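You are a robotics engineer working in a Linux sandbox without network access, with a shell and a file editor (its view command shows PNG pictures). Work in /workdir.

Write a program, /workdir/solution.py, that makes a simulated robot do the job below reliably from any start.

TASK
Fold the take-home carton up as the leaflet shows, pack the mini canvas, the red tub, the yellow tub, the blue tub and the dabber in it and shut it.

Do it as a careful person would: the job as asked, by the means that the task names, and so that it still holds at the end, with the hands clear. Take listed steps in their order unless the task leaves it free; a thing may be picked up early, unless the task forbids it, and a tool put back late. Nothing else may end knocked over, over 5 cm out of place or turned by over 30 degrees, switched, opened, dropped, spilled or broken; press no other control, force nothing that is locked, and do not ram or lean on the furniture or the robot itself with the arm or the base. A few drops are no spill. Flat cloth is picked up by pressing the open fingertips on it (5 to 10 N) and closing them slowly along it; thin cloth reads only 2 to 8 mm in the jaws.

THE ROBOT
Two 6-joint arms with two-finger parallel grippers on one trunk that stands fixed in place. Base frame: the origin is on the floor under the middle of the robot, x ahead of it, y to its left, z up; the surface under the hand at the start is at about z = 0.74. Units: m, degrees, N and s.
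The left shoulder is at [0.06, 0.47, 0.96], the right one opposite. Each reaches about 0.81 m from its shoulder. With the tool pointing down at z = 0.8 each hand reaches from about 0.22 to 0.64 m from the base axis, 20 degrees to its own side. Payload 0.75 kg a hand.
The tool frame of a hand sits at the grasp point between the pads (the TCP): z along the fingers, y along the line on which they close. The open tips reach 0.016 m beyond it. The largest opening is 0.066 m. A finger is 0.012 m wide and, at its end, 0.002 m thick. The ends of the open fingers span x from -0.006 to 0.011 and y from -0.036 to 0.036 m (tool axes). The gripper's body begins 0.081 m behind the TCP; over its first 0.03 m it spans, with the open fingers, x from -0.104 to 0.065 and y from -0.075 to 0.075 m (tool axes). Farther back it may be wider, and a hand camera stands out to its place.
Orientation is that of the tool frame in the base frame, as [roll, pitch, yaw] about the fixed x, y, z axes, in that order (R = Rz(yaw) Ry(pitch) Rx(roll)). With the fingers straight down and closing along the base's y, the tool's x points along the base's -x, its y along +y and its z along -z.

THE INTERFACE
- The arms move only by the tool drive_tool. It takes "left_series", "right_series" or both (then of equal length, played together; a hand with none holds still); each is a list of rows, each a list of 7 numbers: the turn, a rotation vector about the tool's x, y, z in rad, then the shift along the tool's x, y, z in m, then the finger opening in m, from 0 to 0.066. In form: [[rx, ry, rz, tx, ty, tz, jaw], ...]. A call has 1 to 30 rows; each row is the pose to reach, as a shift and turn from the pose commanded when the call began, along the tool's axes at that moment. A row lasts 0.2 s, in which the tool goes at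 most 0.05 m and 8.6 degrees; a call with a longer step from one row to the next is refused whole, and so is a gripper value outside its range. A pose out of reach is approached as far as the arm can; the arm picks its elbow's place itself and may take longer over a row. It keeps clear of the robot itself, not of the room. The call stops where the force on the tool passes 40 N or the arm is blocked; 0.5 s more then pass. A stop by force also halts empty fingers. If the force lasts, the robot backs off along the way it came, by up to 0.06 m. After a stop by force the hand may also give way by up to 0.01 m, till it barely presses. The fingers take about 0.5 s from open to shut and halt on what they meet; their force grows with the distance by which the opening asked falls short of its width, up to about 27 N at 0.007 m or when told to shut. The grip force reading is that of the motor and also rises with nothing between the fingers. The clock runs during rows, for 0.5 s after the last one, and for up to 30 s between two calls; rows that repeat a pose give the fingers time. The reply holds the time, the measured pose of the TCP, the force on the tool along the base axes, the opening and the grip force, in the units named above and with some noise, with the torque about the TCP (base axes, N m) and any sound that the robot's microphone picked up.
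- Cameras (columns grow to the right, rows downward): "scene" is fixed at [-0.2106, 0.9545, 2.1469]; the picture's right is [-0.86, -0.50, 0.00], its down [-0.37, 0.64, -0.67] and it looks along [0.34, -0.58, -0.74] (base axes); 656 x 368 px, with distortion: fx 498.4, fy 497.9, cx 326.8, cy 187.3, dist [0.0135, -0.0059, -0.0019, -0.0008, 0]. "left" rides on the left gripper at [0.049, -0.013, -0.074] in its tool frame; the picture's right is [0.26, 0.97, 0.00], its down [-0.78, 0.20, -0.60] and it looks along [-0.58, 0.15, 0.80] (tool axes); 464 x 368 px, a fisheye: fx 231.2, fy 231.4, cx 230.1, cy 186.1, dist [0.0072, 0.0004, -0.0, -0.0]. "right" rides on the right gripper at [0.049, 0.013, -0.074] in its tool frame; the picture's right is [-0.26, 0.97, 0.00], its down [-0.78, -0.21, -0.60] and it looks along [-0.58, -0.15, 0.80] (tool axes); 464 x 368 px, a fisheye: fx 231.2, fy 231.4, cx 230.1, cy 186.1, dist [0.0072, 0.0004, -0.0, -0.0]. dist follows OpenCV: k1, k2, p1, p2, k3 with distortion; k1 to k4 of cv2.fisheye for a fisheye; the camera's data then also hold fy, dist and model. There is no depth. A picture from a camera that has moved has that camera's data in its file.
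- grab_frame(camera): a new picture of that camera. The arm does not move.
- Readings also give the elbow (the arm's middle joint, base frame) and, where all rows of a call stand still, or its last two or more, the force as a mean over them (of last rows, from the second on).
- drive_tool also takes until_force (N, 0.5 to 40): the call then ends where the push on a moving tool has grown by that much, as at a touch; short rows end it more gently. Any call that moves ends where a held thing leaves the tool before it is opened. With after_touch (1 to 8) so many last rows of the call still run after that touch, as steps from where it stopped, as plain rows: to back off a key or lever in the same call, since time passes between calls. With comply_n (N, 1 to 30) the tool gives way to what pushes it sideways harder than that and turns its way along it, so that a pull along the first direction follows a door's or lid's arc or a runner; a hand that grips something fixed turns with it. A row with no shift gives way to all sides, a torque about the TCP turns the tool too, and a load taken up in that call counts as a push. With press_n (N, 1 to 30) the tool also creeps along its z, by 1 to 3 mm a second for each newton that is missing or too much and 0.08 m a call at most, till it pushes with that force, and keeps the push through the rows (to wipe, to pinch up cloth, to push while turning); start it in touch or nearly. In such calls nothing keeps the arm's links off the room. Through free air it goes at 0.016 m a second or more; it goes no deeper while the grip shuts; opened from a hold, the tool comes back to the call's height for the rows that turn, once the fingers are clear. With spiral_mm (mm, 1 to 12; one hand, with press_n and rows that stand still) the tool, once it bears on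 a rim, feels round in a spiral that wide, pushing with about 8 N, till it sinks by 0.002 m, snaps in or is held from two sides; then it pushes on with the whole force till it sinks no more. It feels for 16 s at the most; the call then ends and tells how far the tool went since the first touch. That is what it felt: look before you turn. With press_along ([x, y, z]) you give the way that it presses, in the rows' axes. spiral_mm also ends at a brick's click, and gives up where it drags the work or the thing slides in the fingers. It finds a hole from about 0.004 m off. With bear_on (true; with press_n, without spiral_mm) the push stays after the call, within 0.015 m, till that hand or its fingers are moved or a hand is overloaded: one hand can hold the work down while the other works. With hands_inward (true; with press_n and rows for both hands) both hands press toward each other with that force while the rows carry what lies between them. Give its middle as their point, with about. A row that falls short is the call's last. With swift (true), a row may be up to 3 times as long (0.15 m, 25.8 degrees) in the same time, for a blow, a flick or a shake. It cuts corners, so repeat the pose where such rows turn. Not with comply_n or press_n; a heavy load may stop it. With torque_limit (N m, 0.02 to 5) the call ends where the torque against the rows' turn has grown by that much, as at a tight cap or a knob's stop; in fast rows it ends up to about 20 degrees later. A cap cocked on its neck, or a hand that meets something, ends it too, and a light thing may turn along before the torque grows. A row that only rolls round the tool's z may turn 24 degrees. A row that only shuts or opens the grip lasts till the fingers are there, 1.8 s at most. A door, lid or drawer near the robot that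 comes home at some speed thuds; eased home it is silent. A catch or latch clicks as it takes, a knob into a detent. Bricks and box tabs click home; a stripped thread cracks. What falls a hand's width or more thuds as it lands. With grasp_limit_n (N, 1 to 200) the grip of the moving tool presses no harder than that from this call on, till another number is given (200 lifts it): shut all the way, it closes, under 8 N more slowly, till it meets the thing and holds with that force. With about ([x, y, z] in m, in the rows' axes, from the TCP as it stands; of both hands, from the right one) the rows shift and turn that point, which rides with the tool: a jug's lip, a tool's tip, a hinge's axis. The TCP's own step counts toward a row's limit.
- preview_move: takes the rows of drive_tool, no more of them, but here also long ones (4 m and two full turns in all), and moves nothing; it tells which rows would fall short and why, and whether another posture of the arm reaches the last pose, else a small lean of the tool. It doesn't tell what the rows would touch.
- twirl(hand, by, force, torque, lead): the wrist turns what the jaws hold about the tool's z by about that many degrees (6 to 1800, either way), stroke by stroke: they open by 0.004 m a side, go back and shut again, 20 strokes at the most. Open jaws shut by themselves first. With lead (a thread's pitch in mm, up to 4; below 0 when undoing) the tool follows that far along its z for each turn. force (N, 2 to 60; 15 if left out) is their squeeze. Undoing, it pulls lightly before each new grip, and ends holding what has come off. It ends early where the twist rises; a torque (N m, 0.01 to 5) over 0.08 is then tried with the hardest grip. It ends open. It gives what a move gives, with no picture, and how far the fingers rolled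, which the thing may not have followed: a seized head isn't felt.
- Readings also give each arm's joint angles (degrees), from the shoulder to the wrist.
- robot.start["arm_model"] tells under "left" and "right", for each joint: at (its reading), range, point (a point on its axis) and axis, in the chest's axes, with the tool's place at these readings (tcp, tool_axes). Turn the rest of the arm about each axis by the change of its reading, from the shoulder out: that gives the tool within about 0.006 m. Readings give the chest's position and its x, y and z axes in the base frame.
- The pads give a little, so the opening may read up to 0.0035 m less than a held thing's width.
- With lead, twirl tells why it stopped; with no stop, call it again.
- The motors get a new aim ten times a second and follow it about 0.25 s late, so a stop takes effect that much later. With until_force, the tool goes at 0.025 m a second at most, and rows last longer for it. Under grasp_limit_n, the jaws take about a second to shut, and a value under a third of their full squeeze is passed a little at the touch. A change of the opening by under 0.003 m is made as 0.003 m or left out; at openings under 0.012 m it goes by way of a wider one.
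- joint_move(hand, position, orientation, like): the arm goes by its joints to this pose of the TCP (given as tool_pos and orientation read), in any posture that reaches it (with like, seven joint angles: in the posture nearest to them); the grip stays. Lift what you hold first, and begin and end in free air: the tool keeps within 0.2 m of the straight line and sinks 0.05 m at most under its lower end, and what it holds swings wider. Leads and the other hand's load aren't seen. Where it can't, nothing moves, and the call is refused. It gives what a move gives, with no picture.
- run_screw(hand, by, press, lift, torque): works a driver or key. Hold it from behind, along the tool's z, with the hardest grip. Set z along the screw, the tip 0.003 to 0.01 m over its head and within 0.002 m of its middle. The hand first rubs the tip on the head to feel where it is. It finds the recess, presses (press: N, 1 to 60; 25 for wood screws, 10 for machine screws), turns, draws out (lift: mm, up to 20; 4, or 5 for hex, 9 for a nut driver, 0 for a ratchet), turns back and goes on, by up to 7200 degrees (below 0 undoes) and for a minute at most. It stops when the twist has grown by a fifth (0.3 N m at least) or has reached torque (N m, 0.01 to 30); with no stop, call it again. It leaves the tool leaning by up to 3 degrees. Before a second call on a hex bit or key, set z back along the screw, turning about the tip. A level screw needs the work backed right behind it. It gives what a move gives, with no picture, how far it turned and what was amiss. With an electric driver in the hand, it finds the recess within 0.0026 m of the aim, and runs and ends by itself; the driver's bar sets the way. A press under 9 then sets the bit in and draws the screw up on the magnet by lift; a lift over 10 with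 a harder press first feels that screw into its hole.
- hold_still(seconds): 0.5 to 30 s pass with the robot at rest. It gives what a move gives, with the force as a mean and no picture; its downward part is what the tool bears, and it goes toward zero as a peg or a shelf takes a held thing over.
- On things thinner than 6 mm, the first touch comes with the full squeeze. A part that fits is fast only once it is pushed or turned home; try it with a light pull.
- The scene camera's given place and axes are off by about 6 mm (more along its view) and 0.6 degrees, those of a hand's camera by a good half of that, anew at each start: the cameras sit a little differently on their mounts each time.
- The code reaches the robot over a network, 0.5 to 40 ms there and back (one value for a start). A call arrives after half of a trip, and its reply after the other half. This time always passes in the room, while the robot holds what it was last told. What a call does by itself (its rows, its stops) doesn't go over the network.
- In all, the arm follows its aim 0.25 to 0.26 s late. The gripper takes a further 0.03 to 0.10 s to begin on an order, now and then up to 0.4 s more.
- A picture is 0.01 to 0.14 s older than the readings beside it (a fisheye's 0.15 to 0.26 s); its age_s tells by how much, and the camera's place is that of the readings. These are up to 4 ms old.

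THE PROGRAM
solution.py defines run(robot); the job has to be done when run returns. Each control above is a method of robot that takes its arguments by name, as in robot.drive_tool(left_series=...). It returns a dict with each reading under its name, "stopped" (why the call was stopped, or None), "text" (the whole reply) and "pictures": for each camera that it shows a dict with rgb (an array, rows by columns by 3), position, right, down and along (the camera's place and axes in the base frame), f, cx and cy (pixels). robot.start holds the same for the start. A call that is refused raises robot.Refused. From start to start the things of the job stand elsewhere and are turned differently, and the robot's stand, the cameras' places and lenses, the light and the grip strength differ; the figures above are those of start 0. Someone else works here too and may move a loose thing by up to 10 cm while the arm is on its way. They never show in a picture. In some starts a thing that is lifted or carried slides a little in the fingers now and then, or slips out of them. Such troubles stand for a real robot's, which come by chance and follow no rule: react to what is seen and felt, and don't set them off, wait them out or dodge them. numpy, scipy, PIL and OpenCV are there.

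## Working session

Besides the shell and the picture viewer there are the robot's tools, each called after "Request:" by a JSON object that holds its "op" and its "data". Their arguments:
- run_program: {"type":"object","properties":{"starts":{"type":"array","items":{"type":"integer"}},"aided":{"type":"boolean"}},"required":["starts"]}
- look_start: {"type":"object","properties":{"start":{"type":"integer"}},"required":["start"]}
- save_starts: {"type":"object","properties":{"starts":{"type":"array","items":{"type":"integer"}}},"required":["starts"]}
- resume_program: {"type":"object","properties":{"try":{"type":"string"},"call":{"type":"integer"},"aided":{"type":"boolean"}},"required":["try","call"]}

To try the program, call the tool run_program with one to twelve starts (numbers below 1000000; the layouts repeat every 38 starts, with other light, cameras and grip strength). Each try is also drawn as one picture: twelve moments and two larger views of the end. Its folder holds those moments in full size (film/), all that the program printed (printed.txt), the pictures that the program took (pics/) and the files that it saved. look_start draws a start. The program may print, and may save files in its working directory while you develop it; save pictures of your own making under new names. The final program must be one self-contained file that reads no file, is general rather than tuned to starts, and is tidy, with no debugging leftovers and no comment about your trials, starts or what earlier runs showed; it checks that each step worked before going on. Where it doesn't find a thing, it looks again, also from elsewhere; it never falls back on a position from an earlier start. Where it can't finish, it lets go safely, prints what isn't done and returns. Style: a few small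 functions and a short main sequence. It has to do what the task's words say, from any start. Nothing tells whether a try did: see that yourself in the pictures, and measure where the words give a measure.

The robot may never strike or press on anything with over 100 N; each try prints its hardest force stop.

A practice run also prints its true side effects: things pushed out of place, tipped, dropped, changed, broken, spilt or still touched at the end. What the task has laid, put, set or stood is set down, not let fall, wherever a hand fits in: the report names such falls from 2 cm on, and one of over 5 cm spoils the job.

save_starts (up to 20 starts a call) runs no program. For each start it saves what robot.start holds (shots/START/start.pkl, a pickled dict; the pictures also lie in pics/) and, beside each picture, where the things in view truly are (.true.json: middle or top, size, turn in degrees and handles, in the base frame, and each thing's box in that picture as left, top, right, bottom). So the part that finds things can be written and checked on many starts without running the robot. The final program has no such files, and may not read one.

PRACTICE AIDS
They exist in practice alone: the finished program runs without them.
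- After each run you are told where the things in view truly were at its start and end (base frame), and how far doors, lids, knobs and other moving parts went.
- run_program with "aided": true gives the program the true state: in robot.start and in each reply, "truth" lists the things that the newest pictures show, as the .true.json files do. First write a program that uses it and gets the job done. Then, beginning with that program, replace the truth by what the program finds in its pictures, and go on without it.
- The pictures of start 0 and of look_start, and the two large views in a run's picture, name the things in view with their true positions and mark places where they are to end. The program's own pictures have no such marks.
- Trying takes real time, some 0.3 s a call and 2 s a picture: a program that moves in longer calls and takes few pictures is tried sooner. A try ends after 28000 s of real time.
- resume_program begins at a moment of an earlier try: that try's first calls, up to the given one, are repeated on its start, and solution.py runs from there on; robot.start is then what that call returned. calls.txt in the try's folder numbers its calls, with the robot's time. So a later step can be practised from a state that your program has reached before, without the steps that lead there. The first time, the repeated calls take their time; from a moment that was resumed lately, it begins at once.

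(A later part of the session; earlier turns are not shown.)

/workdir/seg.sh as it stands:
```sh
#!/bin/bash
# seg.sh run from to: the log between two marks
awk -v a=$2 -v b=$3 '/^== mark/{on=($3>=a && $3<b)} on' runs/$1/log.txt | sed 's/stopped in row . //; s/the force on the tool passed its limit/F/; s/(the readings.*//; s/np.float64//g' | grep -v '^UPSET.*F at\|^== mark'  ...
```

View /workdir/runs/043_start13/film.png

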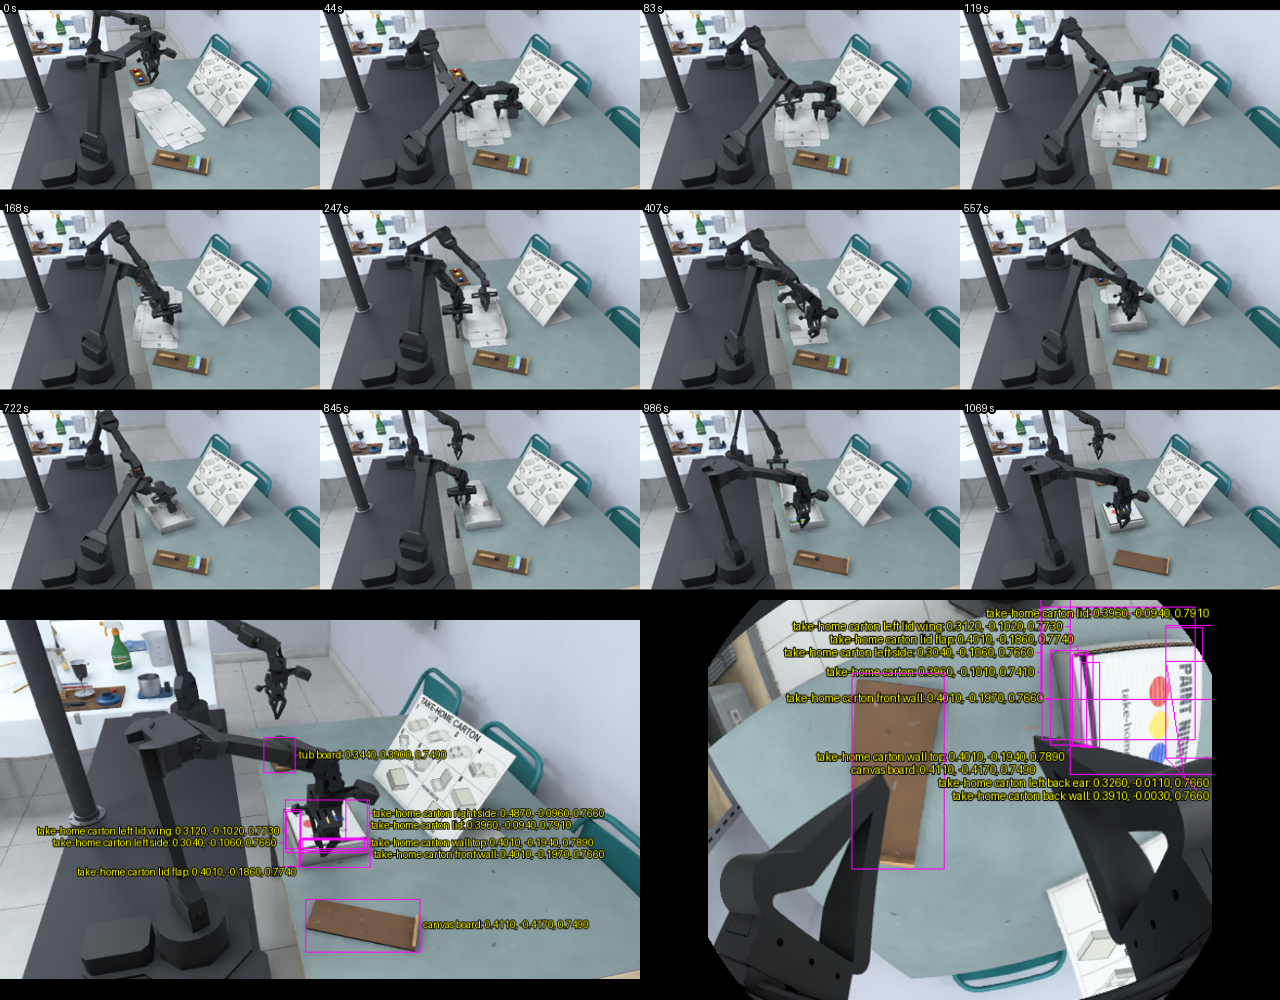

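```bash
cd /workdir; ls runs/043_start*/log.pkl; W=200 ./seg.sh 043_start3 720 800
```

```text
ACT lid shut 13.4
 stances front r along 0 lean 0 tilt 0 side -1 score 13.4; back l along 0 lean 0 tilt 0 side 1 score 13.6;
 see 725 rl 0.82 0.74x194 0.82x439 top+7 inner-7 flap+6
 #730 swing | l [2 190 187] e[2 3 -1] F[-6 7 -0] gap 0.0/25 | hold 3 | lid=2 | [0.432, -0.093, 0.741] 9.0 0
 #731 swing | l [1 102 76] e[2 -3 2] F[-5 7 4] gap 0.0/24 | hold 2 | back=81 lid=5 | [0.432, -0.093, 0.741] 9.0 0
 #732 swing | l [4 70 85] e[4 6 -8] F[-6 13 4] gap 0.0/25 | hold 4 | front=90 back=91 lid=24 | [0.433, -0.099, 0.741] 10.0 0
 #733 swing | l [-2 74 60] e[-1 -2 1] F[-5 9 5] gap 64.4/1 | hold 4 | lid=50 bearL=99 bearR=99 | [0.43, -0.099, 0.741] 11.0 0
 #734 swing | l [-2 72 53] e[-1 -1 -1] F[-5 8 5] gap 64.1/1 | hold 4 | | [0.429, -0.097, 0.741] 11.0 0
 see 737 lr 0.75 0.65x49 0.75x189 top+7
 #739 first | r [2 -97 121] e[2 1 -1] F[-2 -2 -2] gap 0.0/25 | hold 7 | lid=64 | [0.429, -0.097, 0.741] 11.0 0
 #740 tuck | r [3 -77 103] e[2 3 3] F[-8 -6 2] gap 0.0/25 | l [-0 73 50] e[1 -1 -3] F[-3 9 5] gap 63.8/0 | back=87 lid=74 flap=82 bearL=96 bearR=97 | [0.428, -0.099, 0.741] 11.0 0
 #741 tuck | r [2 -79 84] e[2 -1 11] F[-2 -14 19] gap 0.0/25 | l [-1 71 50] e[-0 -1 5] F[-4 18 13] gap 65.0/3 | lid=82 flap=72 bearL=89 bearR=89 | [0.428, -0.098, 0.741] 11.0 0
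   !! 742 (right hand): F at 45 N ; 
 see 749 lr 0.78 0.83x48 0.78x203 top+7 inner-6 flap+4
  -> 749 t=945 [ 0.425 -0.092] 13 top=90(83) inner=90(96) back=49(nan) lid=44(46)
ACT lid shut 13.2
 stances front r along 0 lean -8 tilt 0 side -1 score 13.2; back l along 0 lean 8 tilt 0 side 1 score 13.2;
 see 752 rl 0.77 0.78x192 0.77x257 top+7 inner-6 lid-4 flap+5
 #757 swing | l [-8 99 63] e[-3 -5 4] F[-6 10 4] gap 0.0/25 | hold 4 | back=81 lid=51 | [0.426, -0.09, 0.741] 12.0 0
 #758 swing | l [-7 69 80] e[-1 -1 3] F[-4 6 -0] gap 0.0/25 | hold 4 | back=86 lid=56 | [0.426, -0.09, 0.741] 12.0 0
 #759 swing | l [-11 70 72] e[-5 -8 10] F[2 -7 10] gap 62.9/0 | hold 2 | back=88 lid=87 flap=48 | [0.419, -0.067, 0.741] 13.0 0
 #760 swing | l [-7 65 73] e[-1 -7 20] F[-2 3 24] gap 62.6/0 | hold 2 | back=91 flap=38 bearL=92 | [0.424, -0.071, 0.741] 13.0 0
UPSET 761 the lid is blocked
 see 768 lr 0.78 0.80x53 0.78x184 top+7 inner-6 lid-7 flap+19 bearL+9 mm+35
WRONG 768 {'mm': 35}
  -> 768 t=969 [ 0.425 -0.081] 12 top=90(83) inner=90(96) lid=44(51) flap=72(53) bearL=97(88)
ACT lid shut 12.1
 stances front r along 0 lean 8 tilt 0 side -1 score 13.1; back l along 0 lean 18 tilt 0 side 1 score 12.1;
 see 771 rl 0.64 0.64x220 0.42x68 top+7 inner-6 lid-7 flap+19 mm+26
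WRONG 771 {'mm': 26}
 see 771 rl 0.72 0.78x152 0.72x216 top+7 inner-7 lid-7 flap+17 wingR-5 mm+13
 #776 swing | l [-8 95 61] e[-2 -2 1] F[-6 9 3] gap 0.0/25 | hold 4 | back=82 lid=56 bearL=89 | [0.419, -0.051, 0.741] 12.0 0
 #777 swing | l [-8 57 75] e[-2 3 -8] F[-7 10 1] gap 0.0/25 | hold 3 | back=85 lid=66 flap=53 | [0.419, -0.052, 0.741] 12.0 0
 #778 swing | l [-9 70 69] e[-4 -6 10] F[1 -1 13] gap 62.9/0 | hold 2 | back=89 lid=80 flap=59 | [0.418, -0.048, 0.741] 12.0 0
 #779 swing | l [-7 67 70] e[-1 -6 16] F[-0 4 21] gap 62.6/0 | hold 2 | lid=78 flap=64 bearR=92 | [0.419, -0.049, 0.741] 12.0 0
UPSET 780 the lid is blocked
 see 787 lr 0.87 0.86x59 0.87x170 top+7 inner-6 flap+6 wingR-5 mm+13
  -> 787 t=991 [ 0.414 -0.052] 12 top=90(83) inner=90(96) lid=52(51) flap=70(64) sideL=92(89) wingR=95(100)
ACT lid shut 13.2
 stances front r along 0 lean 0 tilt 0 side -1 score 14.1; back l along 0 lean 8 tilt 0 side 1 score 13.2;
 see 790 rl 0.82 0.82x159 0.31x10 top+7 inner-6 wingR-5 mm+15
 #795 swing | l [-10 93 61] e[-5 -3 2] F[-4 8 4] gap 0.0/25 | hold 4 | back=86 lid=59 bearR=90 | [0.416, -0.04, 0.741] 12.0 0
 #796 swing | l [-10 53 67] e[-4 3 -8] F[-7 11 2] gap 0.0/25 | hold 2 | back=90 lid=70 | [0.416, -0.04, 0.741] 12.0 0
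 #797 swing | l [-7 72 68] e[-2 -3 11] F[3 -3 7] gap 63.8/0 | hold 4 | lid=77 | [0.417, -0.038, 0.741] 12.0 0
 #798 swing | l [-2 68 70] e[4 -4 16] F[-2 7 25] gap 62.9/0 | hold 4 | flap=69 bearL=97 | [0.421, -0.044, 0.741] 12.0 0
UPSET 799 the lid is blocked
 see 806 lr 0.91 0.87x57 0.91x173 top+7 inner-6 wingR-5 mm+9
  -> 806 t=1014 [ 0.417 -0.049] 14 top=90(83) inner=90(96)ls: cannot access 'runs/043_start*/log.pkl': No such file or directory
```

```bash
cd /workdir; for k in 0 2 3 4 5 7 8 11 13 16; do echo "== $k"; awk '/^ACT lid shut/{n++} n==1||(n==2 && '$k'==11)' runs/043_start$k/log.txt | grep -E 'see|first|tuck|#[0-9]* in |home|off|!!|->' | sed 's/gap [0-9.]*\/[0-9]*//g; s/bear[LR]=[0-9]*//g; s/top+[0-9] inner-[0-9]//; s/0\.[0-9]*x[0-9]*//g; s/| \[0.*//; s/  */ /g' | cut -c1-150; done
```

```text
== 0
 see 897 rl 0.81 flap+5 mm+8
 see 908 lr 0.83 top+5 flap+5 mm+11
 #910 first | r [0 -91 131] e[1 -0 1] F[-8 -4 -1] | hold 6 | 
 #911 tuck | r [1 -70 117] e[1 6 5] F[-7 -8 1] | l [0 72 55] e[1 0 1] F[4 0 -4] | flap=110 
 #912 tuck | r [-0 -72 76] e[-0 5 3] F[2 -7 5] | l [-0 68 45] e[1 -2 3] F[-4 16 11] | lid=71 flap=121 
 #913 tuck | r [-2 -81 42] e[-1 1 -3] F[2 -5 4] | l [-0 67 35] e[0 -3 1] F[-4 12 9] | back=86 lid=84 flap=110 
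 #914 tuck | r [-4 -81 42] e[-3 3 -2] F[8 3 -0] | l [-2 68 35] e[-1 -2 -1] F[7 -7 5] | 
 #915 in | r [-49 -139 120] e[1 3 3] F[6 3 -3] | hold 9 | lid=87 flap=90 
 see 917 lr 0.86 top+5 flap+5 bearL+8 bearR+6 mm+16
 #918 home | l [-3 73 27] e[-2 3 -4] F[2 -2 16] | back=89 lid=93 
 #920 off | l [-3 117 81] e[-2 2 1] F[6 -7 -5] | flap=85 
 see 923 lr 0.85 lid-6 flap+4 mm+14
 -> 923 t=1161 [ 0.394 -0.083] 2 top=90(83) back=90(88) lid=89(94) flap=90(85) sideL=93(nan) (90) wingL=83(nan) (90) wingR=90(nan)
== 2
 see 708 rl 0.80 flap+6
 see 720 lr 0.67 
 #722 first | r [-1 -101 109] e[-1 2 0] F[-7 -4 1] | hold 4 | 
 #723 tuck | r [-2 -77 92] e[-2 6 3] F[-7 -7 3] | l [-2 71 52] e[-1 -2 -0] F[-2 6 3] | flap=106 
 #724 tuck | r [-2 -71 77] e[-2 7 4] F[-1 -7 4] | l [-2 70 49] e[-2 -3 0] F[-6 13 7] | back=89 lid=72 flap=121 
 #725 tuck | r [-7 -78 43] e[-7 5 -2] F[-0 -1 4] | l [-3 69 40] e[-2 -4 0] F[-4 6 10] | back=87 flap=110 
 #726 tuck | r [-7 -79 43] e[-7 7 -2] F[6 7 -3] | l [-3 69 39] e[-2 -3 5] F[-6 5 18] | 
 #727 in | r [-49 -151 118] e[1 -8 2] F[6 3 -4] | hold 7 | lid=90 
 see 729 lr 0.80 back+4 lid-4 flap-31 bearL+8 bearR+7
 #730 off | l [4 123 80] e[5 6 1] F[8 -6 -4] | lid=92 flap=87 
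 see 733 lr 0.89 back+5 lid-6 flap-18 bearL+8 bearR+7
 -> 733 t=921 [ 0.402 -0.081] 1 front=90(89) back=92(87) lid=86(92) flap=69(87) sideL=93(nan) (89) (89)
== 3
 see 725 rl 0.82 flap+6
 see 737 lr 0.75 top+7
 #739 first | r [2 -97 121] e[2 1 -1] F[-2 -2 -2] | hold 7 | lid=64 
 #740 tuck | r [3 -77 103] e[2 3 3] F[-8 -6 2] | l [-0 73 50] e[1 -1 -3] F[-3 9 5] | back=87 lid=74 flap=82 
 #741 tuck | r [2 -79 84] e[2 -1 11] F[-2 -14 19] | l [-1 71 50] e[-0 -1 5] F[-4 18 13] | lid=82 flap=72 
 !! 742 stopped in row 4 (right hand): the force on the tool passed its limit at 45 N ; 
 see 749 lr 0.78 flap+4
 -> 749 t=945 [ 0.425 -0.092] 13 top=90(83) inner=90(96) back=49(nan) lid=44(46)
== 4
 see 767 rl 0.84 flap+5
 see 779 lr 0.80 flap+7
 #781 first | r [1 -86 139] e[1 3 5] F[0 1 -4] | hold 6 | 
 #782 tuck | r [3 -71 120] e[2 3 3] F[-5 -8 3] | l [0 72 52] e[0 -1 -2] F[6 -0 3] | back=87 lid=67 flap=96 
 #783 tuck | r [-2 -74 74] e[-2 5 2] F[1 -7 5] | l [-1 71 42] e[-1 -1 2] F[-3 12 8] | lid=78 flap=118 
 #784 tuck | r [-3 -81 43] e[-3 2 -2] F[1 -5 7] | l [-1 70 33] e[-1 -2 0] F[-6 15 11] | flap=108 
 #785 tuck | r [-3 -81 43] e[-3 4 -1] F[3 5 -0] | l [-2 71 33] e[-2 -1 -2] F[7 -7 2] | 
 #786 in | r [-48 -145 118] e[2 -2 2] F[6 2 -4] | hold 11 | lid=88 flap=90 
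 see 788 lr 0.87 flap+6 bearL+7 bearR+7
 #789 home | l [-4 76 28] e[-4 4 -3] F[-4 6 16] | lid=93 
 #791 off | l [0 118 83] e[1 1 2] F[6 -8 -4] | flap=85 
 see 794 lr 0.83 lid-6 flap-18 bearL+7 bearR+7
 -> 794 t=1053 [ 0.385 -0.088] 2 back=91(88) lid=89(94) flap=69(85) (90) (89)
== 5
 see 781 rl 0.78 flap+5 mm+9
 see 793 lr 0.75 top+7
 #795 first | r [-7 -103 104] e[-2 1 -1] F[-3 -2 -1] | hold 6 | lid=69 
 #796 tuck | r [-6 -77 88] e[-1 6 4] F[-5 -7 3] | l [-3 70 52] e[-2 -2 -2] F[5 -0 -4] | back=89 flap=104 
 #797 tuck | r [-9 -71 76] e[-4 7 3] F[-7 -10 3] | l [-6 65 52] e[-6 -7 1] F[-3 7 0] | flap=121 
 #798 tuck | r [-9 -81 44] e[-3 1 -2] F[1 -0 4] | l [-6 64 41] e[-5 -8 -1] F[-7 6 7] | back=87 flap=109 
 #799 tuck | r [-9 -83 44] e[-3 2 -2] F[4 7 -4] | l [-5 63 40] e[-5 -8 5] F[-2 1 16] | 
 #800 in | r [-54 -151 125] e[1 -4 3] F[5 5 -3] | hold 6 | lid=90 
 see 802 lr 0.85 top+7 bearL+10 bearR+8
 #803 home | l [0 77 30] e[1 5 -2] F[-2 1 17] | back=90 lid=92 
 #805 off | l [8 128 81] e[8 12 3] F[9 -6 -5] | back=88 lid=94 flap=85 
 see 808 lr 0.89 back+4 lid-7 flap+6 bearL+9 bearR+8
 -> 808 t=1036 [ 0.409 -0.072] -9 top=90(82) inner=90(97) back=92(88) lid=87(94) flap=91(85) (90) (90)
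== 7
 see 853 rl 0.83 flap+5
 see 865 lr 0.82 flap+5
 #867 first | r [-0 -92 127] e[-0 3 4] F[1 -0 -4] | hold 5 | lid=62 
 #868 tuck | r [2 -75 109] e[2 3 2] F[-7 -9 2] | l [4 75 49] e[4 2 -4] F[-4 10 5] | lid=66 flap=110 
 #869 tuck | r [-2 -70 76] e[-2 8 3] F[2 -5 6] | l [-2 67 49] e[-2 -5 5] F[-6 15 10] | flap=122 
 #870 tuck | r [-4 -79 41] e[-4 4 -4] F[2 -2 5] | l [-2 67 38] e[-2 -5 2] F[-2 7 9] | back=86 flap=110 
 #871 tuck | r [-5 -82 43] e[-5 4 -2] F[8 7 -6] | l [-3 69 36] e[-3 -3 1] F[2 -3 13] | 
 #872 in | r [-49 -148 120] e[1 -5 4] F[6 3 -4] | hold 6 | lid=93 
 see 874 lr 0.85 bearL+7 bearR+7
 #875 off | l [-1 120 79] e[-1 3 1] F[7 -7 -4] | flap=87 
 see 878 lr 0.90 flap-22 bearL+7 bearR+7
 -> 878 t=1116 [ 0.4 -0.085] 3 back=88(87) lid=93(93) flap=65(87) (89) (89)
== 8
 see 735 rl 0.77 flap+6 wingR-4 mm+8
 see 747 lr 0.73 top+4 flap+7 mm+7
 #749 first | r [0 -89 129] e[0 4 1] F[2 2 -5] | hold 8 | top=85 lid=61 
 #750 tuck | r [2 -72 114] e[2 4 4] F[-7 -8 3] | l [-1 75 49] e[-1 2 -4] F[-5 11 3] | lid=62 flap=106 
 #751 tuck | r [-5 -71 75] e[-5 8 2] F[1 -5 5] | l [-6 64 47] e[-6 -8 5] F[-6 13 7] | lid=69 flap=122 
 #752 tuck | r [-5 -78 41] e[-5 5 -3] F[-4 -3 5] | l [-5 65 36] e[-5 -7 2] F[-3 6 8] | back=86 flap=111 
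 #753 tuck | r [-4 -79 42] e[-4 6 -2] F[4 7 -7] | l [-6 66 36] e[-6 -6 1] F[3 -7 10] | 
 #754 in | r [-45 -148 116] e[5 -5 1] F[5 3 -4] | hold 3 | lid=90 flap=89 
 see 756 lr 0.86 top+4 bearL+8 bearR+7
 #757 home | l [-2 76 29] e[-2 4 -3] F[-4 4 19] | back=89 lid=93 
 #759 off | l [4 125 82] e[3 8 2] F[7 -6 -4] | flap=85 
 see 762 lr 0.88 back+4 lid-7 flap+6 bearL+8 bearR+7
 -> 762 t=983 [ 0.413 -0.079] 1 back=91(88) lid=88(94) flap=91(85) (89) sideR=91(nan) (89)
== 11
 see 726 rl 0.74 mm+11
 see 738 lr 0.72 mm+7
 #740 first | r [1 -97 114] e[1 2 0] F[-3 -2 -2] | hold 9 | lid=65 
 #741 tuck | r [3 -74 100] e[3 7 4] F[-8 -9 4] | l [-4 72 47] e[-4 -2 -5] F[-8 13 5] | back=86 lid=77 flap=79 
 #742 tuck | r [7 -76 88] e[7 2 15] F[-5 -16 21] | l [0 72 48] e[0 -1 2] F[0 12 7] | lid=82 
 !! 743 stopped in row 3 (right hand): the force on the tool passed its limit at 48 N ; 
 see 750 lr 0.87 
 -> 750 t=935 [ 0.416 -0.077] 1 back=49(nan) lid=44(44)
 see 753 rl 0.76 mm+7
 see 764 lr 0.76 flap+4 bearL+7 bearR+7
 #766 first | r [-4 -102 95] e[1 2 -1] F[-5 -2 -0] | hold 7 | back=85 lid=75 
 #767 tuck | r [-7 -75 83] e[-2 10 2] F[-7 -6 2] | l [-6 76 51] e[-0 2 -2] F[-8 10 3] | flap=96 
 #768 tuck | r [-8 -69 75] e[-3 9 2] F[-7 -7 3] | l [-7 70 50] e[-2 -4 -1] F[-6 9 2] | flap=120 
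 #769 tuck | r [-12 -76 44] e[-7 7 -1] F[3 -0 9] | l [-8 69 42] e[-3 -4 -0] F[-5 8 7] | lid=82 flap=110 
 #770 tuck | r [-12 -77 44] e[-7 8 -1] F[2 7 1] | l [-8 68 41] e[-3 -5 6] F[1 -3 16] | 
 #771 in | r [-51 -154 121] e[3 -6 0] F[6 3 -4] | hold 5 | back=87 lid=90 flap=89 
 see 773 lr 0.84 flap+4 bearL+7
 #774 home | l [-6 79 30] e[0 6 -1] F[-8 6 15] | back=89 lid=93 
 #776 off | l [1 127 83] e[7 9 4] F[9 -7 -3] | flap=85 
 see 779 lr 0.86 lid-5 flap-18 bearL+7
 -> 779 t=971 [ 0.413 -0.076] 1 back=90(88) lid=89(94) flap=68(85) (90)
== 13
 see 836 rl 0.79 top-5 inner+4 flap+6 mm+8
 see 848 lr 0.65 top-4 flap+6
 #850 first | r [1 -98 117] e[1 -0 -3] F[-0 -1 -5] | hold 4 | lid=64 
 #851 tuck | r [3 -77 104] e[3 3 3] F[-7 -9 4] | l [0 72 50] e[-0 -2 -3] F[-3 8 5] | back=87 lid=73 flap=94 
 #852 tuck | r [-3 -72 75] e[-3 7 2] F[1 -6 6] | l [-2 69 48] e[-2 -3 3] F[-6 15 8] | back=86 lid=76 flap=120 
 #853 tuck | r [-3 -79 45] e[-3 4 -0] F[1 -4 8] | l [-1 68 38] e[-1 -4 1] F[-4 8 10] | flap=111 
 #854 tuck | r [-3 -80 44] e[-3 5 -0] F[5 3 2] | l [-2 68 38] e[-2 -4 3] F[1 -0 14] | 
 #855 in | r [-49 -147 117] e[1 -4 1] F[6 2 -4] | hold 7 | back=87 lid=92 flap=88 
 see 857 lr 0.84 top-4 flap-34 bearL+7 bearR+5 mm+8
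 #858 off | l [3 121 80] e[3 4 2] F[6 -7 -5] | 
 see 861 lr 0.88 inner+5 back+4 flap-33 bearL+7 bearR+6 mm+10
 -> 861 t=1066 [ 0.39 -0.093] 4 back=91(87) lid=89(92) flap=55(88) (89)
== 16
 see 843 rl 0.74 flap+4
 see 855 lr 0.74 top+4
 #857 first | r [-0 -93 121] e[1 4 1] F[-6 -2 -0] | hold 8 | lid=63 
 #858 tuck | r [2 -76 101] e[3 4 1] F[-6 -8 3] | l [-1 76 48] e[-1 2 -4] F[2 3 -0] | lid=67 flap=107 
 #859 tuck | r [-4 -70 76] e[-2 8 4] F[1 -5 8] | l [-5 67 49] e[-5 -6 5] F[-6 15 10] | back=88 lid=70 flap=123 
 #860 tuck | r [-2 -80 42] e[-1 4 -3] F[3 -3 7] | l [-4 67 37] e[-3 -6 1] F[-5 7 8] | back=86 flap=111 
 #861 tuck | r [-3 -81 43] e[-2 4 -2] F[9 6 -1] | l [-4 67 36] e[-4 -5 2] F[3 -5 13] | 
 #862 in | r [-49 -148 119] e[2 -5 3] F[7 3 -4] | hold 7 | lid=90 
 see 864 lr 0.83 bearL+9 bearR+11
 #865 home | l [2 79 24] e[2 6 -6] F[7 -10 4] | lid=94 
 #867 off | l [3 122 79] e[3 4 3] F[7 -8 -4] | flap=85 
 see 870 lr 0.87 lid-6 flap-17 bearL+9 bearR+11
 -> 870 t=1096 [ 0.396 -0.083] 3 back=91(88) lid=89(94) flap=68(85) (90) (90)
```

```bash
cd /workdir; cat src/07_rig.py src/08_plan.py
```

```text
# ---------------------------------------------------------------- Moving the soft arms
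# A row is a true pose of the tool, a finger opening and the force with which the hand is to push there.

STIFFNESS = np.radians([58, 175, 150, 60, 37, 10])
FRICTION = np.array([0.2, 0.85, 0.5, 0.6, 0.35, 0.75])
SAG = np.array([0, -0.25, 0.1, 0, 0, 0])
STAND = np.array([0.177, 0.836])  # x and z of the front top edge of the robot's own stand
PARK = {hand: pose(downward(Y), [0.33, 0, 0.93] + 0.33 * OUTWARD[hand]) for hand in HANDS}


class Arm:
    """One arm's readings and commands."""

    def __init__(self, hand, reply):
        self.hand, self.jaw, self.load = hand, OPEN, None
        self.take(reply)
        self.restart()

    def take(self, reply):
        turn, place, joints, force, self.gap, self.grip = (
            reply[f'{self.hand}_{key}'] for key in ('orientation', 'tool_pos', 'joint angles', 'wrist_force', 'finger_gap', 'grasp_force'))
        self.read = pose(Rotation.from_euler('xyz', turn, degrees=True).as_matrix(), place)
        self.q, self.force = np.delete(joints, 2) * SENSE[self.hand], np.array(force)

    def restart(self):
        self.command, self.goal, self.aimed, self.push = self.read, self.read, self.q, STILL
        self.slack, self.trim = np.zeros(6), np.zeros(6)

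    def opening(self):
        return self.jaw if self.load else OPEN

    def catch_up(self, share=1., most=2):
        """Adds to the next commands what the arm has fallen short by."""
        J = jacobian(self.hand, self.q)[:, :6] * np.repeat([0.1, 1], 3)[:, None]
        miss = np.r_[0.1 * turn_between(self.read, self.goal), (self.goal - self.read)[:3, 3]]
        short = np.degrees(np.linalg.solve(J.T @ J + 1e-4 * np.eye(6), J.T @ miss))
        self.trim, self.aimed = self.trim + np.clip(share * short, -most, most), self.aimed - short

    def order(self, T, push):
        """The pose to command so that the arm comes to T, in spite of its friction, while it pushes with this force."""
        q = np.clip(self.aimed + (solve(self.hand, T) - self.aimed + 180) % 360 - 180, *JOINT_RANGE)
        self.slack = np.clip(self.slack + (q - self.aimed) / 0.3, -1, 1)
        self.aimed, self.goal, self.push = q, T, push
        give = self.slack * FRICTION + SAG + self.trim + push @ jacobian(self.hand, q)[3:, :6] / STIFFNESS
        return chain(self.hand, np.clip(q + give, *JOINT_RANGE))[0]


def way_points(starts, goals):
    """Even steps from one set of poses to another, turning as the joints would."""
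    ends = {hand: (starts[hand], T, solve(hand, starts[hand]), solve(hand, T)) for hand, T in goals.items()}
    size = max(max(abs(q1 - q0).max() / 18, norm((B - A)[:3, 3]) / 0.07, norm(turn_between(A, B)) / 0.3) for A, B, q0, q1 in ends.values())
    return [{hand: pose(chain(hand, q0 + (q1 - q0) * t)[0][:3, :3], (A + (B - A) * t)[:3, 3]) for hand, (A, B, q0, q1) in ends.items()}
            for t in np.linspace(0, 1, int(size + 1.95))[1:]]


def self_room(centres, radii, beside):
    """The least distance in mm from some spheres to the robot's stand and to the spheres of the other arm."""
    gaps = [(norm(centres[:, None] - others) - sizes).min(1) - 0.015 for others, sizes in beside]
    return 1000 * (np.min([norm(np.clip(centres[:, [0, 2]] - STAND, 0, None)), *gaps], 0) - radii).min()


class Rig:
    """The robot, and what is known of the things in front of it."""

    def __init__(self, robot):
        self.robot, self.belief = robot, Belief()
        self.arm = {hand: Arm(hand, robot.start) for hand in HANDS}
        self.camera = {hand: Camera(robot.start['pictures'][hand], arm.read, arm.gap) for hand, arm in self.arm.items()}
        self.near_edge, self.far_edge, self.boards, self.things = 0., 0.615, [], {}
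        self.clicks, self.locked, self.outcomes = 0, {}, []
        self.doing, self.tried, self.bars = None, collections.Counter(), {}

    def tool(self, hand): return self.belief.true_tool(hand, self.arm[hand].read, self.arm[hand].q)
    def wanted(self, hand): return self.belief.true_tool(hand, self.arm[hand].goal, self.arm[hand].aimed)
    def as_read(self, hand, T): return self.belief.true_tool(hand, T, solve(hand, T), -1)
    def angle(self, *names): return sum(self.belief.angles()[name] for name in names)
    def wait(self, seconds): self.take(self.robot.hold_still(seconds=seconds))

    def take(self, reply):
        """Notes a reply; an arm's errors drift as it moves and as its load changes."""
        self.clicks += sum(line.count('click') for line in reply['text'].split('\n') if 'heard' in line)
        for hand, arm in self.arm.items():
            q, force = arm.q, arm.force
            arm.take(reply)
            moved = abs(arm.q - q)
            unrest = min(moved.max() / 3, 1) + norm(arm.force - force) / 15 * (moved.max() > 0.15)
            drift = np.radians(0.006 * moved + unrest * np.array([0.05, 0.05, 0.07, 0.2, 0.2, 0.2]))
            self.belief.loosen(Belief.ARM[hand], [*drift, *[min(moved.max(), 30) * 2e-5] * 3])

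    def views(self, hands):
        time.sleep(0.25)
        return [View(self.robot.grab_frame(camera=hand)['pictures'][hand]['rgb'], self.camera[hand], self.arm[hand]) for hand in hands]

    def adopt(self, views, beliefs):
        """Takes over the one of these beliefs that fits the views best, if it fits at all."""
        best = max((belief.seeing(views) for belief in beliefs), key=lambda belief: belief.score)
        self.told(views, beliefs, best) #dev
        if best.share > 0.5:
            self.belief = best
        for view in views:
            view.eye = self.belief.eye(view)
        return self.belief is best

    def check(self, *hands, guesses=({},), shift=0.002):
        """Looks at the carton, which may have been pushed by about shift, and will only go on if it is recognised."""
        views = self.views(hands)
        for doubt in (shift, 0.01 + shift):
            self.adopt(views, [self.belief.jostled(doubt).guessing(guess) for guess in guesses])
            if self.belief.views is views and self.belief.share > 0.65:
                break
        if self.belief.views is not views:
            raise Upset('the carton does not look as expected')

    def room(self, hand, T, panels=(), beside=()):
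        """The least distance in mm from an arm to the table, the leaflet, these panels, the robot's stand and the other arm."""
        centres, radii = balls(hand, T)
        x, y, z = centres.T
        gaps = [z - TABLE_Z, np.maximum(self.far_edge + 0.36 * (z - TABLE_Z) - x, abs(y) - 0.22)]
        for frame, bounds in zip(panels, HULLS):
            p = apply(inv(frame), centres)
            gaps.append(np.hypot(np.clip(beyond(bounds, p), 0, None), p[:, 2]))
        return min(1000 * (np.min(gaps, 0) - radii).min(), self_room(centres, radii, beside))

    def off_boards(self, points):
        """The least distance in mm from these points to the boards and what lies on them."""
        gaps = [np.maximum(beyond(BOARD_HULL, apply(inv(board), points)), points[:, 2] - TABLE_Z - 0.026).min() for board in self.boards]
        return 1000 * min(gaps, default=1)

    def send(self, rows, **options):
        """Plays rows of commanded pose and opening, split so that no step and no call is too long."""
        even, limit = {hand: [] for hand in rows}, 3 if options.get('swift') else 1
        for step in zip(*(zip([(self.arm[hand].command,)] + series, series) for hand, series in rows.items())):
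            count = int(max(max(norm((b[0] - a[0])[:3, 3]) / 0.049, norm(turn_between(a[0], b[0])) / 0.148) for a, b in step) / limit) + 1
            for hand, (a, b) in zip(rows, step):
                even[hand] += [(between(a[0], b[0], (i + 1) / count), b[1]) for i in range(count)]
        while even[hand]:
            done = self.play({hand: series[:30] for hand, series in even.items()}, options)
            rest = {hand: series[done:] for hand, series in even.items()}
            if done < min(30, len(even[hand])):
                return self.send(rest, **options)
            even = rest

    def play(self, rows, options):
        """Makes one call and returns how many rows it took. Card that slips from the fingers ends a call, but is no upset."""
        call = {}
        for hand, series in rows.items():
            arm = self.arm[hand]
            local = [(inv(arm.command) @ T, float(np.clip(jaw, 0, OPEN))) for T, jaw in series]
            call[hand + '_series'] = [[*Rotation.from_matrix(T[:3, :3]).as_rotvec().tolist(), *T[:3, 3].tolist(), jaw] for T, jaw in local]
        try:
            reply = self.robot.drive_tool(**call, **options)
        except self.robot.Refused as refusal:
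            raise Upset(refusal) from None
        self.take(reply)
        slipped = re.search(r'row (\d+).*left the tool', reply['stopped'] or '')
        for hand, series in rows.items():
            arm = self.arm[hand]
            arm.command, arm.jaw = arm.read if slipped else series[-1][0], series[-1][1]
        if slipped and not any(arm.load for arm in self.arm.values()):
            return int(slipped[1]) - 1
        if reply['stopped'] or 'out of reach' in reply['text']:
            for hand in rows:
                self.arm[hand].restart()
            raise Upset(reply['stopped'] or 'a pose was out of reach')
        return len(series)

    def drive(self, plans, step=0.03, turn=7., jaws_first=False, **options):
        """Takes each hand through its rows, all together and in even steps. In a row without a pose the hand stays."""
        rows, knots = {hand: [] for hand in plans}, []
        jaws_first = jaws_first and any(abs(plan[0][1] - self.arm[hand].jaw) > 0.008 for hand, plan in plans.items())
        for hand, plan in plans.items():
            arm = self.arm[hand]
            rows[hand] += [(arm.command, plan[0][1])] * bool(jaws_first)
            line = [(arm.goal, plan[0][1] if jaws_first else arm.jaw, arm.push)]
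            line += [(arm.goal if T is None else self.as_read(hand, T), jaw, push) for T, jaw, push in plan]
            knots.append(zip(line, line[1:]))
        for ends in zip(*knots):
            count = int(max(max(norm((b[0] - a[0])[:3, 3]) / step, np.degrees(norm(turn_between(a[0], b[0]))) / turn) for a, b in ends)) + 1
            for (hand, (a, b)), t in itertools.product(zip(plans, ends), np.arange(1, count + 1) / count):
                rows[hand].append((self.arm[hand].order(between(a[0], b[0], t), a[2] + (b[2] - a[2]) * t), a[1] + (b[1] - a[1]) * t))
        self.send(rows, **options)

    def enter(self, rows, within=0.002):
        """Brings hands exactly to these rows, which lie in free air."""
        grip = {} if any(self.arm[hand].load for hand in rows) else dict(grasp_limit_n=200)
        self.drive({hand: [row] for hand, row in rows.items()}, jaws_first=True, **grip)
        off = [hand for hand, row in rows.items() if norm(apply(row[0], TIP) - apply(self.tool(hand), TIP)) > within
               or norm(turn_between(self.tool(hand), row[0])) > 15 * within]
        for hand in off:
            self.arm[hand].catch_up()
        if off:
            self.drive({hand: [rows[hand]] for hand in off})

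    def above(self, T, height):
        """A pose raised by at least height in mm, and so far that open fingers clear the card."""
        card = self.belief.points()
        lacking = [card[norm(card[:, :2] - tip[:2]) < 0.04, 2].max(initial=0) + 0.015 - tip[2] for tip in fingertips(T, OPEN)]
        return raised(T, max(height, 1000 * max(lacking)))

    def travel(self, goals):
        """Up, across and down through free air, as high and as wide of the other hand as it takes. A hand without a goal parks."""
        goals, starts = {**PARK, **goals}, {hand: self.wanted(hand) for hand in HANDS}
        card, panels = self.belief.points(), self.belief.frames()

        def aloft(hand, T, higher, wider):
            line = np.linspace(apply(starts[hand], TIP), apply(goals[hand], TIP), 12)
            ceiling = card[norm(card[:, None, :2] - line[:, :2]).min(1) < 0.07, 2].max(initial=0.795) + 0.035 + higher
            return shifted(T, Z * max(0, ceiling - apply(T, TIP)[2]) + wider * OUTWARD[hand])

        routes = []
        for detour in ((0, 0), (0, 0.04), (0.04, 0), (0.04, 0.04), (0.04, 0.09), (0.09, 0.09)):
            up, over = ({hand: aloft(hand, T, *detour) for hand, T in poses.items()} for poses in (starts, goals))
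            across = way_points(up, over)
            play = min((self.room(hand, at[hand], panels, [balls(other(hand), at[other(hand)])]) for at in across[:-1] for hand in HANDS), default=99)
            routes.append((play, way_points(starts, up) + across + way_points(over, goals) if len(across) > 1 else way_points(starts, goals)))
            if play > 8:
                break
        route = max(routes, key=lambda option: option[0])[1] or [goals]
        for arm in self.arm.values():
            arm.trim = np.zeros(6)
        self.drive({hand: [(at[hand], arm.opening(), STILL) for at in route] for hand, arm in self.arm.items()}, 0.1, 22, swift=True)

    def withdraw(self, hands=HANDS):
        """Lifts hands straight off the work and opens them."""
        plans = {}
        for hand in hands:
            arm, T = self.arm[hand], self.wanted(hand)
            clear = self.above(T, 0)
            top = raised(clear, max(0, 1000 * (TABLE_Z + 0.1 - apply(clear, TIP)[2])))
            if (top - T)[2, 3] > 0.004 or arm.jaw < arm.opening():
                arm.trim = np.zeros(6)
                plans[hand] = [(between(T, clear, 0.15), arm.jaw, STILL), (clear, arm.jaw, STILL), (top, arm.opening(), STILL)]
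        if plans:
            self.drive(plans, 0.045)

    def retreat(self):
        """Lets go of the card and lifts one hand after the other after an upset, and brings the commands back in step with the arms."""
        for aside in (0, 0.04, 0.04, 0.04):
            try:
                for hand in sorted(HANDS, key=lambda hand: -apply(self.tool(hand), TIP)[2]):
                    arm, T = self.arm[hand], self.tool(hand)
                    jaw = arm.jaw if arm.load or arm.gap < 0.0015 else max(arm.jaw, arm.gap + 0.016)
                    top = shifted(raised(T, max(15, 1000 * (0.87 - T[2, 3]))), aside * (X * (T[0, 3] < 0.34) + 0.4 * OUTWARD[hand]))
                    arm.trim = np.zeros(6)
                    self.drive({hand: [(at, jaw, STILL) for at in (T, T, raised(T, 15), top)]})
                for hand, arm in self.arm.items():
                    q = np.clip(solve(hand, arm.read), *JOINT_RANGE)
                    T = chain(hand, q)[0]
                    turn, like = Rotation.from_matrix(T[:3, :3]).as_euler('xyz', degrees=True), np.insert(q * SENSE[hand], 2, 0)
                    self.take(self.robot.joint_move(hand=hand, position=T[:3, 3].tolist(), orientation=turn.tolist(), like=like.tolist()))
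                    arm.restart()
                    arm.command = T
                return
            except (Upset, self.robot.Refused):
                continue


# ---------------------------------------------------------------- Choosing how the hands stand

LEANS = (-30, -18, -8, 8, 18, 30)
FRAIL = ('fearR', 'fearL', 'bearR', 'bearL', 'wingR', 'wingL')


class Stance:
    """A hand astride a crease. Places are in mm: x outward from the crease, y along it, z up from the parent panel.
    The hand leans along the crease and tilts across it; side says which finger is the outer one."""

    def __init__(self, rig, hand, name, along, lean, tilt, side):
        self.rig, self.hand, self.name, self.along, self.lean, self.tilt, self.side = rig, hand, name, along, lean, tilt, side
        self.key, self.frame, self.score = (rig.doing, hand, name, lean, side), None, -np.inf

    def locate(self, panels):
        parent, point, axis, _ = PANELS[self.name]
        out = np.cross(Z, axis)
        self.frame = panels[NAMES.index(parent)] @ pose(np.column_stack([out, -axis, Z]), point + abs(axis) * self.along / 1000 + Z * CARD / 2)

    def look(self, **doubts):
        self.rig.check(self.hand, **doubts)
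        self.locate(self.rig.belief.frames())

    def enter(self, row):
        self.rig.enter({self.hand: row})

    def axes(self, tilt=0.):
        return rot(Y, -self.tilt - tilt) @ rot(X, self.lean) @ downward(self.side * X)

    def row(self, finger, x, z, gap, tilt=0., push=STILL, y=0., jaw=None):
        """Puts the inner (-1) or outer (1) fingertip, or their middle (0), at a place; tilt leans the wrist inward."""
        R = self.axes(tilt)
        corner = TIP + [-0.0049 * np.clip(R[2, 0] * 12, -1, 1), finger * self.side * gap / 2000, 0]
        return self.frame @ pose(R, np.array([x, y, z]) / 1000 - R @ corner), max(0, gap if jaw is None else jaw) / 1000, self.frame[:3, :3] @ push

    def bulge(self, finger, toward, depth):
        """How far the finger's last stretch stands out from its tip in a direction."""
        R = self.axes()
        foot = 3.7 - 4.9 * np.clip(R[2, 0] * 12, -1, 1)
        corners = [(x - foot, finger * self.side * y, -d) for d in (0, depth) for x in (-1.2 - .346 * d, 8.6 + .209 * d) for y in (.092 * d, 2.2 + .406 * d)]
        return (corners @ R.T @ toward).max()


def some(rows):
    return [rows[k] for k in sorted({round(k) for k in np.linspace(0, len(rows) - 1, 6)})]


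def strained(hand, row):
    """The pose that has to be commanded for a row's push."""
    q = solve(hand, row[0])
    return chain(hand, q + row[2] @ jacobian(hand, q)[3:, :6] / STIFFNESS)[0]


def ease(hand, rows):
    """A score for how far these rows keep the arm from its limits; it is good above 4 and doubtful below 0."""
    play = comfort(hand, [row[0] for row in rows])
    return min(15, play, 4 * play - 9)


def finger_room(rig, T, gap, card):
    """The least distance in mm from the fingers to the boards, the robot's stand and some points of the card."""
    tips, shanks = fingertips(T, gap), fingertips(shifted(T, -0.07 * T[:3, 2]), gap + 0.04)
    stand = self_room(np.vstack([tips, shanks]), np.array([0.006, 0.006, 0.03, 0.03]), ())
    return min(rig.off_boards(tips) - 6, stand, 1000 * norm(card[:, None] - apply(T, [-0.025 * Z, -0.045 * Z])).min(initial=1) - 15)


def choose(rig, hand, name, path, alongs, tilts=(0,), leans=LEANS, cost=0.12, beside=(), later=None, clear_of=()):
    """The stance in which a path leaves the arm the most play, beside the other hand's rows and with the fingers clear of some panels.
    Early places and tilts, small leans and untried stances are preferred."""
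    panels, hurdles = rig.belief.frames(), rig.belief.guessing(later or {}).frames()
    card = rig.belief.points()[np.isin(EDGE_PANEL, [NAMES.index(panel) for panel in clear_of])]
    commanded = [balls(other(hand), strained(other(hand), row)) for row in beside]
    beside, best, bar = [balls(other(hand), row[0]) for row in beside], None, -np.inf
    for along, tilt, lean, side in itertools.product(alongs, tilts, sorted(leans, key=abs), (1, -1)):
        stance = Stance(rig, hand, name, along, lean, tilt, side)
        price, stale = cost * abs(lean) + min(2, 20 * cost) * tilts.index(tilt) + abs(along - alongs[0]) / 20, 2 * min(2, rig.tried[stance.key])
        if 15 - price - stale < bar:
            continue
        stance.locate(panels)
        rows = path(stance)
        price += abs(solve(hand, rows[0][0]) - rig.arm[hand].q).max() / 100
        stance.score = ease(hand, rows) - price
        for row in some(rows):
            if stance.score - stale > bar:
                room = min(rig.room(hand, row[0], hurdles, beside), finger_room(rig, *row[:2], card), self_room(*balls(hand, strained(hand, row)), commanded) + 8)
                stance.score = min(stance.score, room / 2 - price)
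        if stance.score - stale > bar:
            best, bar = stance, stance.score - stale
    return best


def approach(rig, places):
    """Brings the open hands over the first rows of their stances, by so many mm, and checks the carton from there."""
    rig.tried.update(stance.key for stance in places)
    print(' stances', *[f'{s.name} {s.hand[0]} along {s.along:.0f} lean {s.lean} tilt {s.tilt} side {s.side} score {s.score:.1f};' for s in places]) #dev
    rig.travel({stance.hand: rig.above(row[0], height) for stance, (row, height) in places.items()})
    rig.check(*(stance.hand for stance in places))
    for stance in places:
        stance.locate(rig.belief.frames())


def bear(rig, hand, reading):
    """Presses down where a hand stands till the arm's force reading is about that."""
    arm = rig.arm[hand]
    for _ in range(4):
        force = max(2, norm(arm.push))
        more = np.clip(0.6 * (reading - norm(arm.force)), -3, min(7, 22 - force))
        if abs(more) < 1.5:
            break
        rig.drive({hand: [(None, arm.jaw, -(force + more) * Z)]})


def brace(row, force):
    """The holding hand's push against the working hand's row."""
    return -force * Z - 0.7 * row[2] * [1, 1, 0]


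class Team:
    """One hand works at a crease while the shut fingertips of the other hold the carton down on the table.
    hold gives a crease, places along it and a distance inside it for that hand."""

    def __init__(self, rig, hand, name, path, alongs, hold, hold_tilts=(0, 15, -15, 30, -30, 42, -42), later=None, **ranges):
        self.rig, self.hand, self.arm, self.force = rig, hand, rig.arm[hand], 0.
        self.inside = hold[2] if callable(hold[2]) else lambda stance: hold[2]

        def worker(beside): return choose(rig, hand, name, path, alongs, beside=beside, later=later, **ranges)

        def holder(rows, beside):
            push = brace(max(rows, key=lambda row: norm(row[2][:2])), 10)
            def spot(stance): return [(*stance.row(1, -self.inside(stance), 0, 0)[:2], push)]
            stance = choose(rig, other(hand), hold[0], spot, hold[1], hold_tilts, (-42, -30, -15, 0, 15, 30, 42), 0.03, beside, later, FRAIL)
            return stance, spot(stance)

        def worse(pair): return min(stance.score for stance in pair)

        alone, pairs = path(worker(())), []
        for beside in (some(alone), ()):
            if not pairs or worse(pairs[0]) < 4:
                first = worker(holder(alone, beside)[1])
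                second, spot = holder(path(first), some(path(first)))
                pairs.append((first if first.score > 5 else worker(spot), second))
        self.worker, self.holder = max(pairs, key=worse)
        self.score = min(self.worker.score, self.holder.score, 500 * (apply(self.held()[0], TIP)[0] - rig.near_edge - 0.006))

    def held(self, height=0., force=0.):
        return self.holder.row(1, -self.inside(self.holder), height, 0, push=-force * Z)

    def begin(self, row, height=40, reading=25):
        """Brings the working hand over its first row, presses the carton down and looks where that has left it."""
        rig, hand = self.rig, self.holder.hand
        approach(rig, {self.worker: (row, height), self.holder: (self.held(), 65)})
        rig.drive({hand: [self.held(35), self.held(8), self.held(0, 4)]}, jaws_first=True, grasp_limit_n=200)
        if (rig.tool(hand) - self.held()[0])[2, 3] > 0.009:
            raise Upset('the holding hand has landed on an edge')
        bear(rig, hand, reading)
        self.force = norm(rig.arm[hand].push)
        self.worker.look(shift=0.006)

    def miss(self):
        """How far the working hand is short of its aim, in mm: outward as the real part, upward as the imaginary one."""
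        x, _, z = (apply(self.rig.wanted(self.hand), TIP) - apply(self.rig.tool(self.hand), TIP)) @ self.worker.frame[:3, :3]
        return 1000 * complex(x, z)

    def work(self, rows, every=99, tag='', **options):
        """Drives the working hand under load, so many rows at a time, and braces the carton against it."""
        for k in range(0, len(rows), every):
            if k and norm(self.arm.force) < 22:
                self.arm.catch_up(0.7, 3)
            part = rows[k:k + every]
            braced = [(None, 0, brace(row, self.force)) for row in part]
            self.rig.drive({self.hand: part, self.holder.hand: braced}, **options)
            if tag: self.rig.state(tag, self.hand, self.holder.hand) #dev
        self.arm.trim = np.zeros(6)
```

```bash
cd /workdir; for k in 0 1 2 3 4 5 7 8 11 13 16; do echo "== $k: $(awk '/^ACT flap lay/{on=1} /^ACT lid shut/{on=0} on' runs/043_start$k/log.txt | grep -o 'flap=[0-9]*\(([0-9na]*)\)\?' | tr '\n' ' ') // $(awk '/^ACT lid shut/{n++} n==1' runs/043_start$k/log.txt | grep -o '\(flap\|lid\)=[0-9]*' | head -9| tr '\n' ' ')"; done; cat sim/go.py | head -60; cat scratch/roll2.sh
```

```text
== 0: flap=74 flap=125 flap=71(72) flap=71 flap=68 flap=66(68) flap=72(68)  // lid=2 lid=5 lid=29 lid=51 lid=59 flap=110 lid=71 flap=121 lid=84 
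== 1: flap=61 flap=125 flap=119 flap=66(67) flap=67  // 
== 2: flap=82 flap=117 flap=67(67) flap=63 flap=62(65) flap=69(65)  // lid=2 lid=27 lid=56 lid=67 flap=106 lid=72 flap=121 flap=110 lid=90 
== 3: flap=78 flap=116 flap=66(66) flap=66 flap=71(65)  // lid=2 lid=5 lid=24 lid=50 lid=64 lid=74 flap=82 lid=82 flap=72 
== 4: flap=68 flap=123 flap=86(70) flap=78(70) flap=74(70) flap=70 flap=74 flap=70  // lid=3 lid=27 lid=49 lid=58 lid=67 flap=96 lid=78 flap=118 flap=108 
== 5: flap=74 flap=117 flap=67(67) flap=66 flap=63  // lid=2 lid=4 lid=26 lid=59 lid=67 lid=69 flap=104 flap=121 flap=109 
== 7: flap=80 flap=122 flap=69(70) flap=70 flap=74(70)  // lid=2 lid=25 lid=50 lid=58 lid=62 lid=66 flap=110 flap=122 flap=110 
== 8: flap=80 flap=117 flap=119 flap=68(68) flap=68 flap=74(68)  // lid=9 lid=13 lid=27 lid=50 lid=58 lid=61 lid=62 flap=106 lid=69 
== 11: flap=61 flap=121 flap=69(70) flap=68 flap=70  // lid=2 lid=24 lid=53 lid=65 lid=77 flap=79 lid=82 lid=44 
== 13: flap=75 flap=121 flap=69(69) flap=68  // lid=3 lid=26 lid=52 lid=62 lid=64 lid=73 flap=94 lid=76 flap=120 
== 16: flap=66 flap=127 flap=121 flap=67(67) flap=67 flap=71(67)  // lid=2 lid=25 lid=52 lid=61 lid=63 lid=67 flap=107 lid=70 flap=123 
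"""python3 sim/go.py file.py ['kw=..'] : runs main() of dev/file in the local model"""
import sys,glob,time as _t; sys.path.insert(0,'/workdir/sim')
from sim import *
from states import *
PARTS=('geo1','cam0','model0','kin0','track0','rig2')
def load(files,**kw):
    ns={}; fold=kw.pop('fold',None); opts=kw.pop('opts',{}); resume=kw.pop('resume',None)
    s=Sim(**kw)
    if fold: s.setfold(fold); s.wait(.1)
    s.start=s.reply(None); s.start['pictures']={h:s.picture(h) for h in HANDS}; ns['SIM']=s; ns['OPT']=opts
    for fn in [*sorted(glob.glob('/workdir/src/[01]*.py')),*('/workdir/dev/'+f.replace('.py','')+'.py' for f in ['lab2',*files] if f!='-')]:
        exec(compile(open(fn).read(),fn,'exec'),ns)
    if resume:
        st,d=pickle.load(open(f'/workdir/scratch/marks/{resume}.pkl','rb')); s.restore(st); ns['RESUME']=(int(resume.lstrip('abcdefghijklmnopqrstuvwxyz_')),d)
    class T:
        sleep=staticmethod(s.wait)
    ns['time']=T
    return s,ns
if __name__=='__main__':
    kw=eval('dict(%s)'%(sys.argv[2] if len(sys.argv)>2 else '')); cols=kw.pop('cols',4); t=_t.time()
    s,ns=load(sys.argv[1].split(','),**kw); ns['run'](s)
    if s.frames: s.sheet(cols)
    print('wall',round(_t.time()-t,1),'peak',round(s.peak))
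#!/bin/bash
GREP=${GREP:-'^(UPSET|GAVEUP|ERROR)|Error|click'} W=${W:-110} python3 sim/batch.py - "C=(.40,-.08,0),edge=.26,off=1,mu_f=.7,mu_c=.45,opts=dict(log=1,touch=1,first='front',until=8)" \
 "fold=dict(E(75,70,front=40,top=52),bearL=95,bearR=95),seed=1" "fold=dict(E(78,74,front=14,top=52),bearL=95,bearR=95),seed=2" "fold=dict(E(85,66,front=14,top=55),bearL=95,bearR=95),seed=3" "fold=dict(E(82,70,front=14,top=48),bearL=95,bearR=95),seed=4" \
 "fold=dict(E(75,72,front=14,top=58),bearL=95,bearR=95),seed=5,mu_c=.6" "fold=dict(E(84,62,front=14,top=50),bearL=95,bearR=95),seed=6,mu_c=.6" "fold=dict(E(72,70,front=14,top=52),bearL=95,bearR=95),seed=7" "fold=dict(E(78,78,front=35,top=52),bearL=95,bearR=95),seed=8,mu_c=.3" "$@" | sed -e ':a;N;$!ba;s/\n   / | /g' | sed 's/bear.=[0-9]*[ ,]//g; s/at \[.*peak/peak/; s/fold=dict//' | cut -c1-230
```

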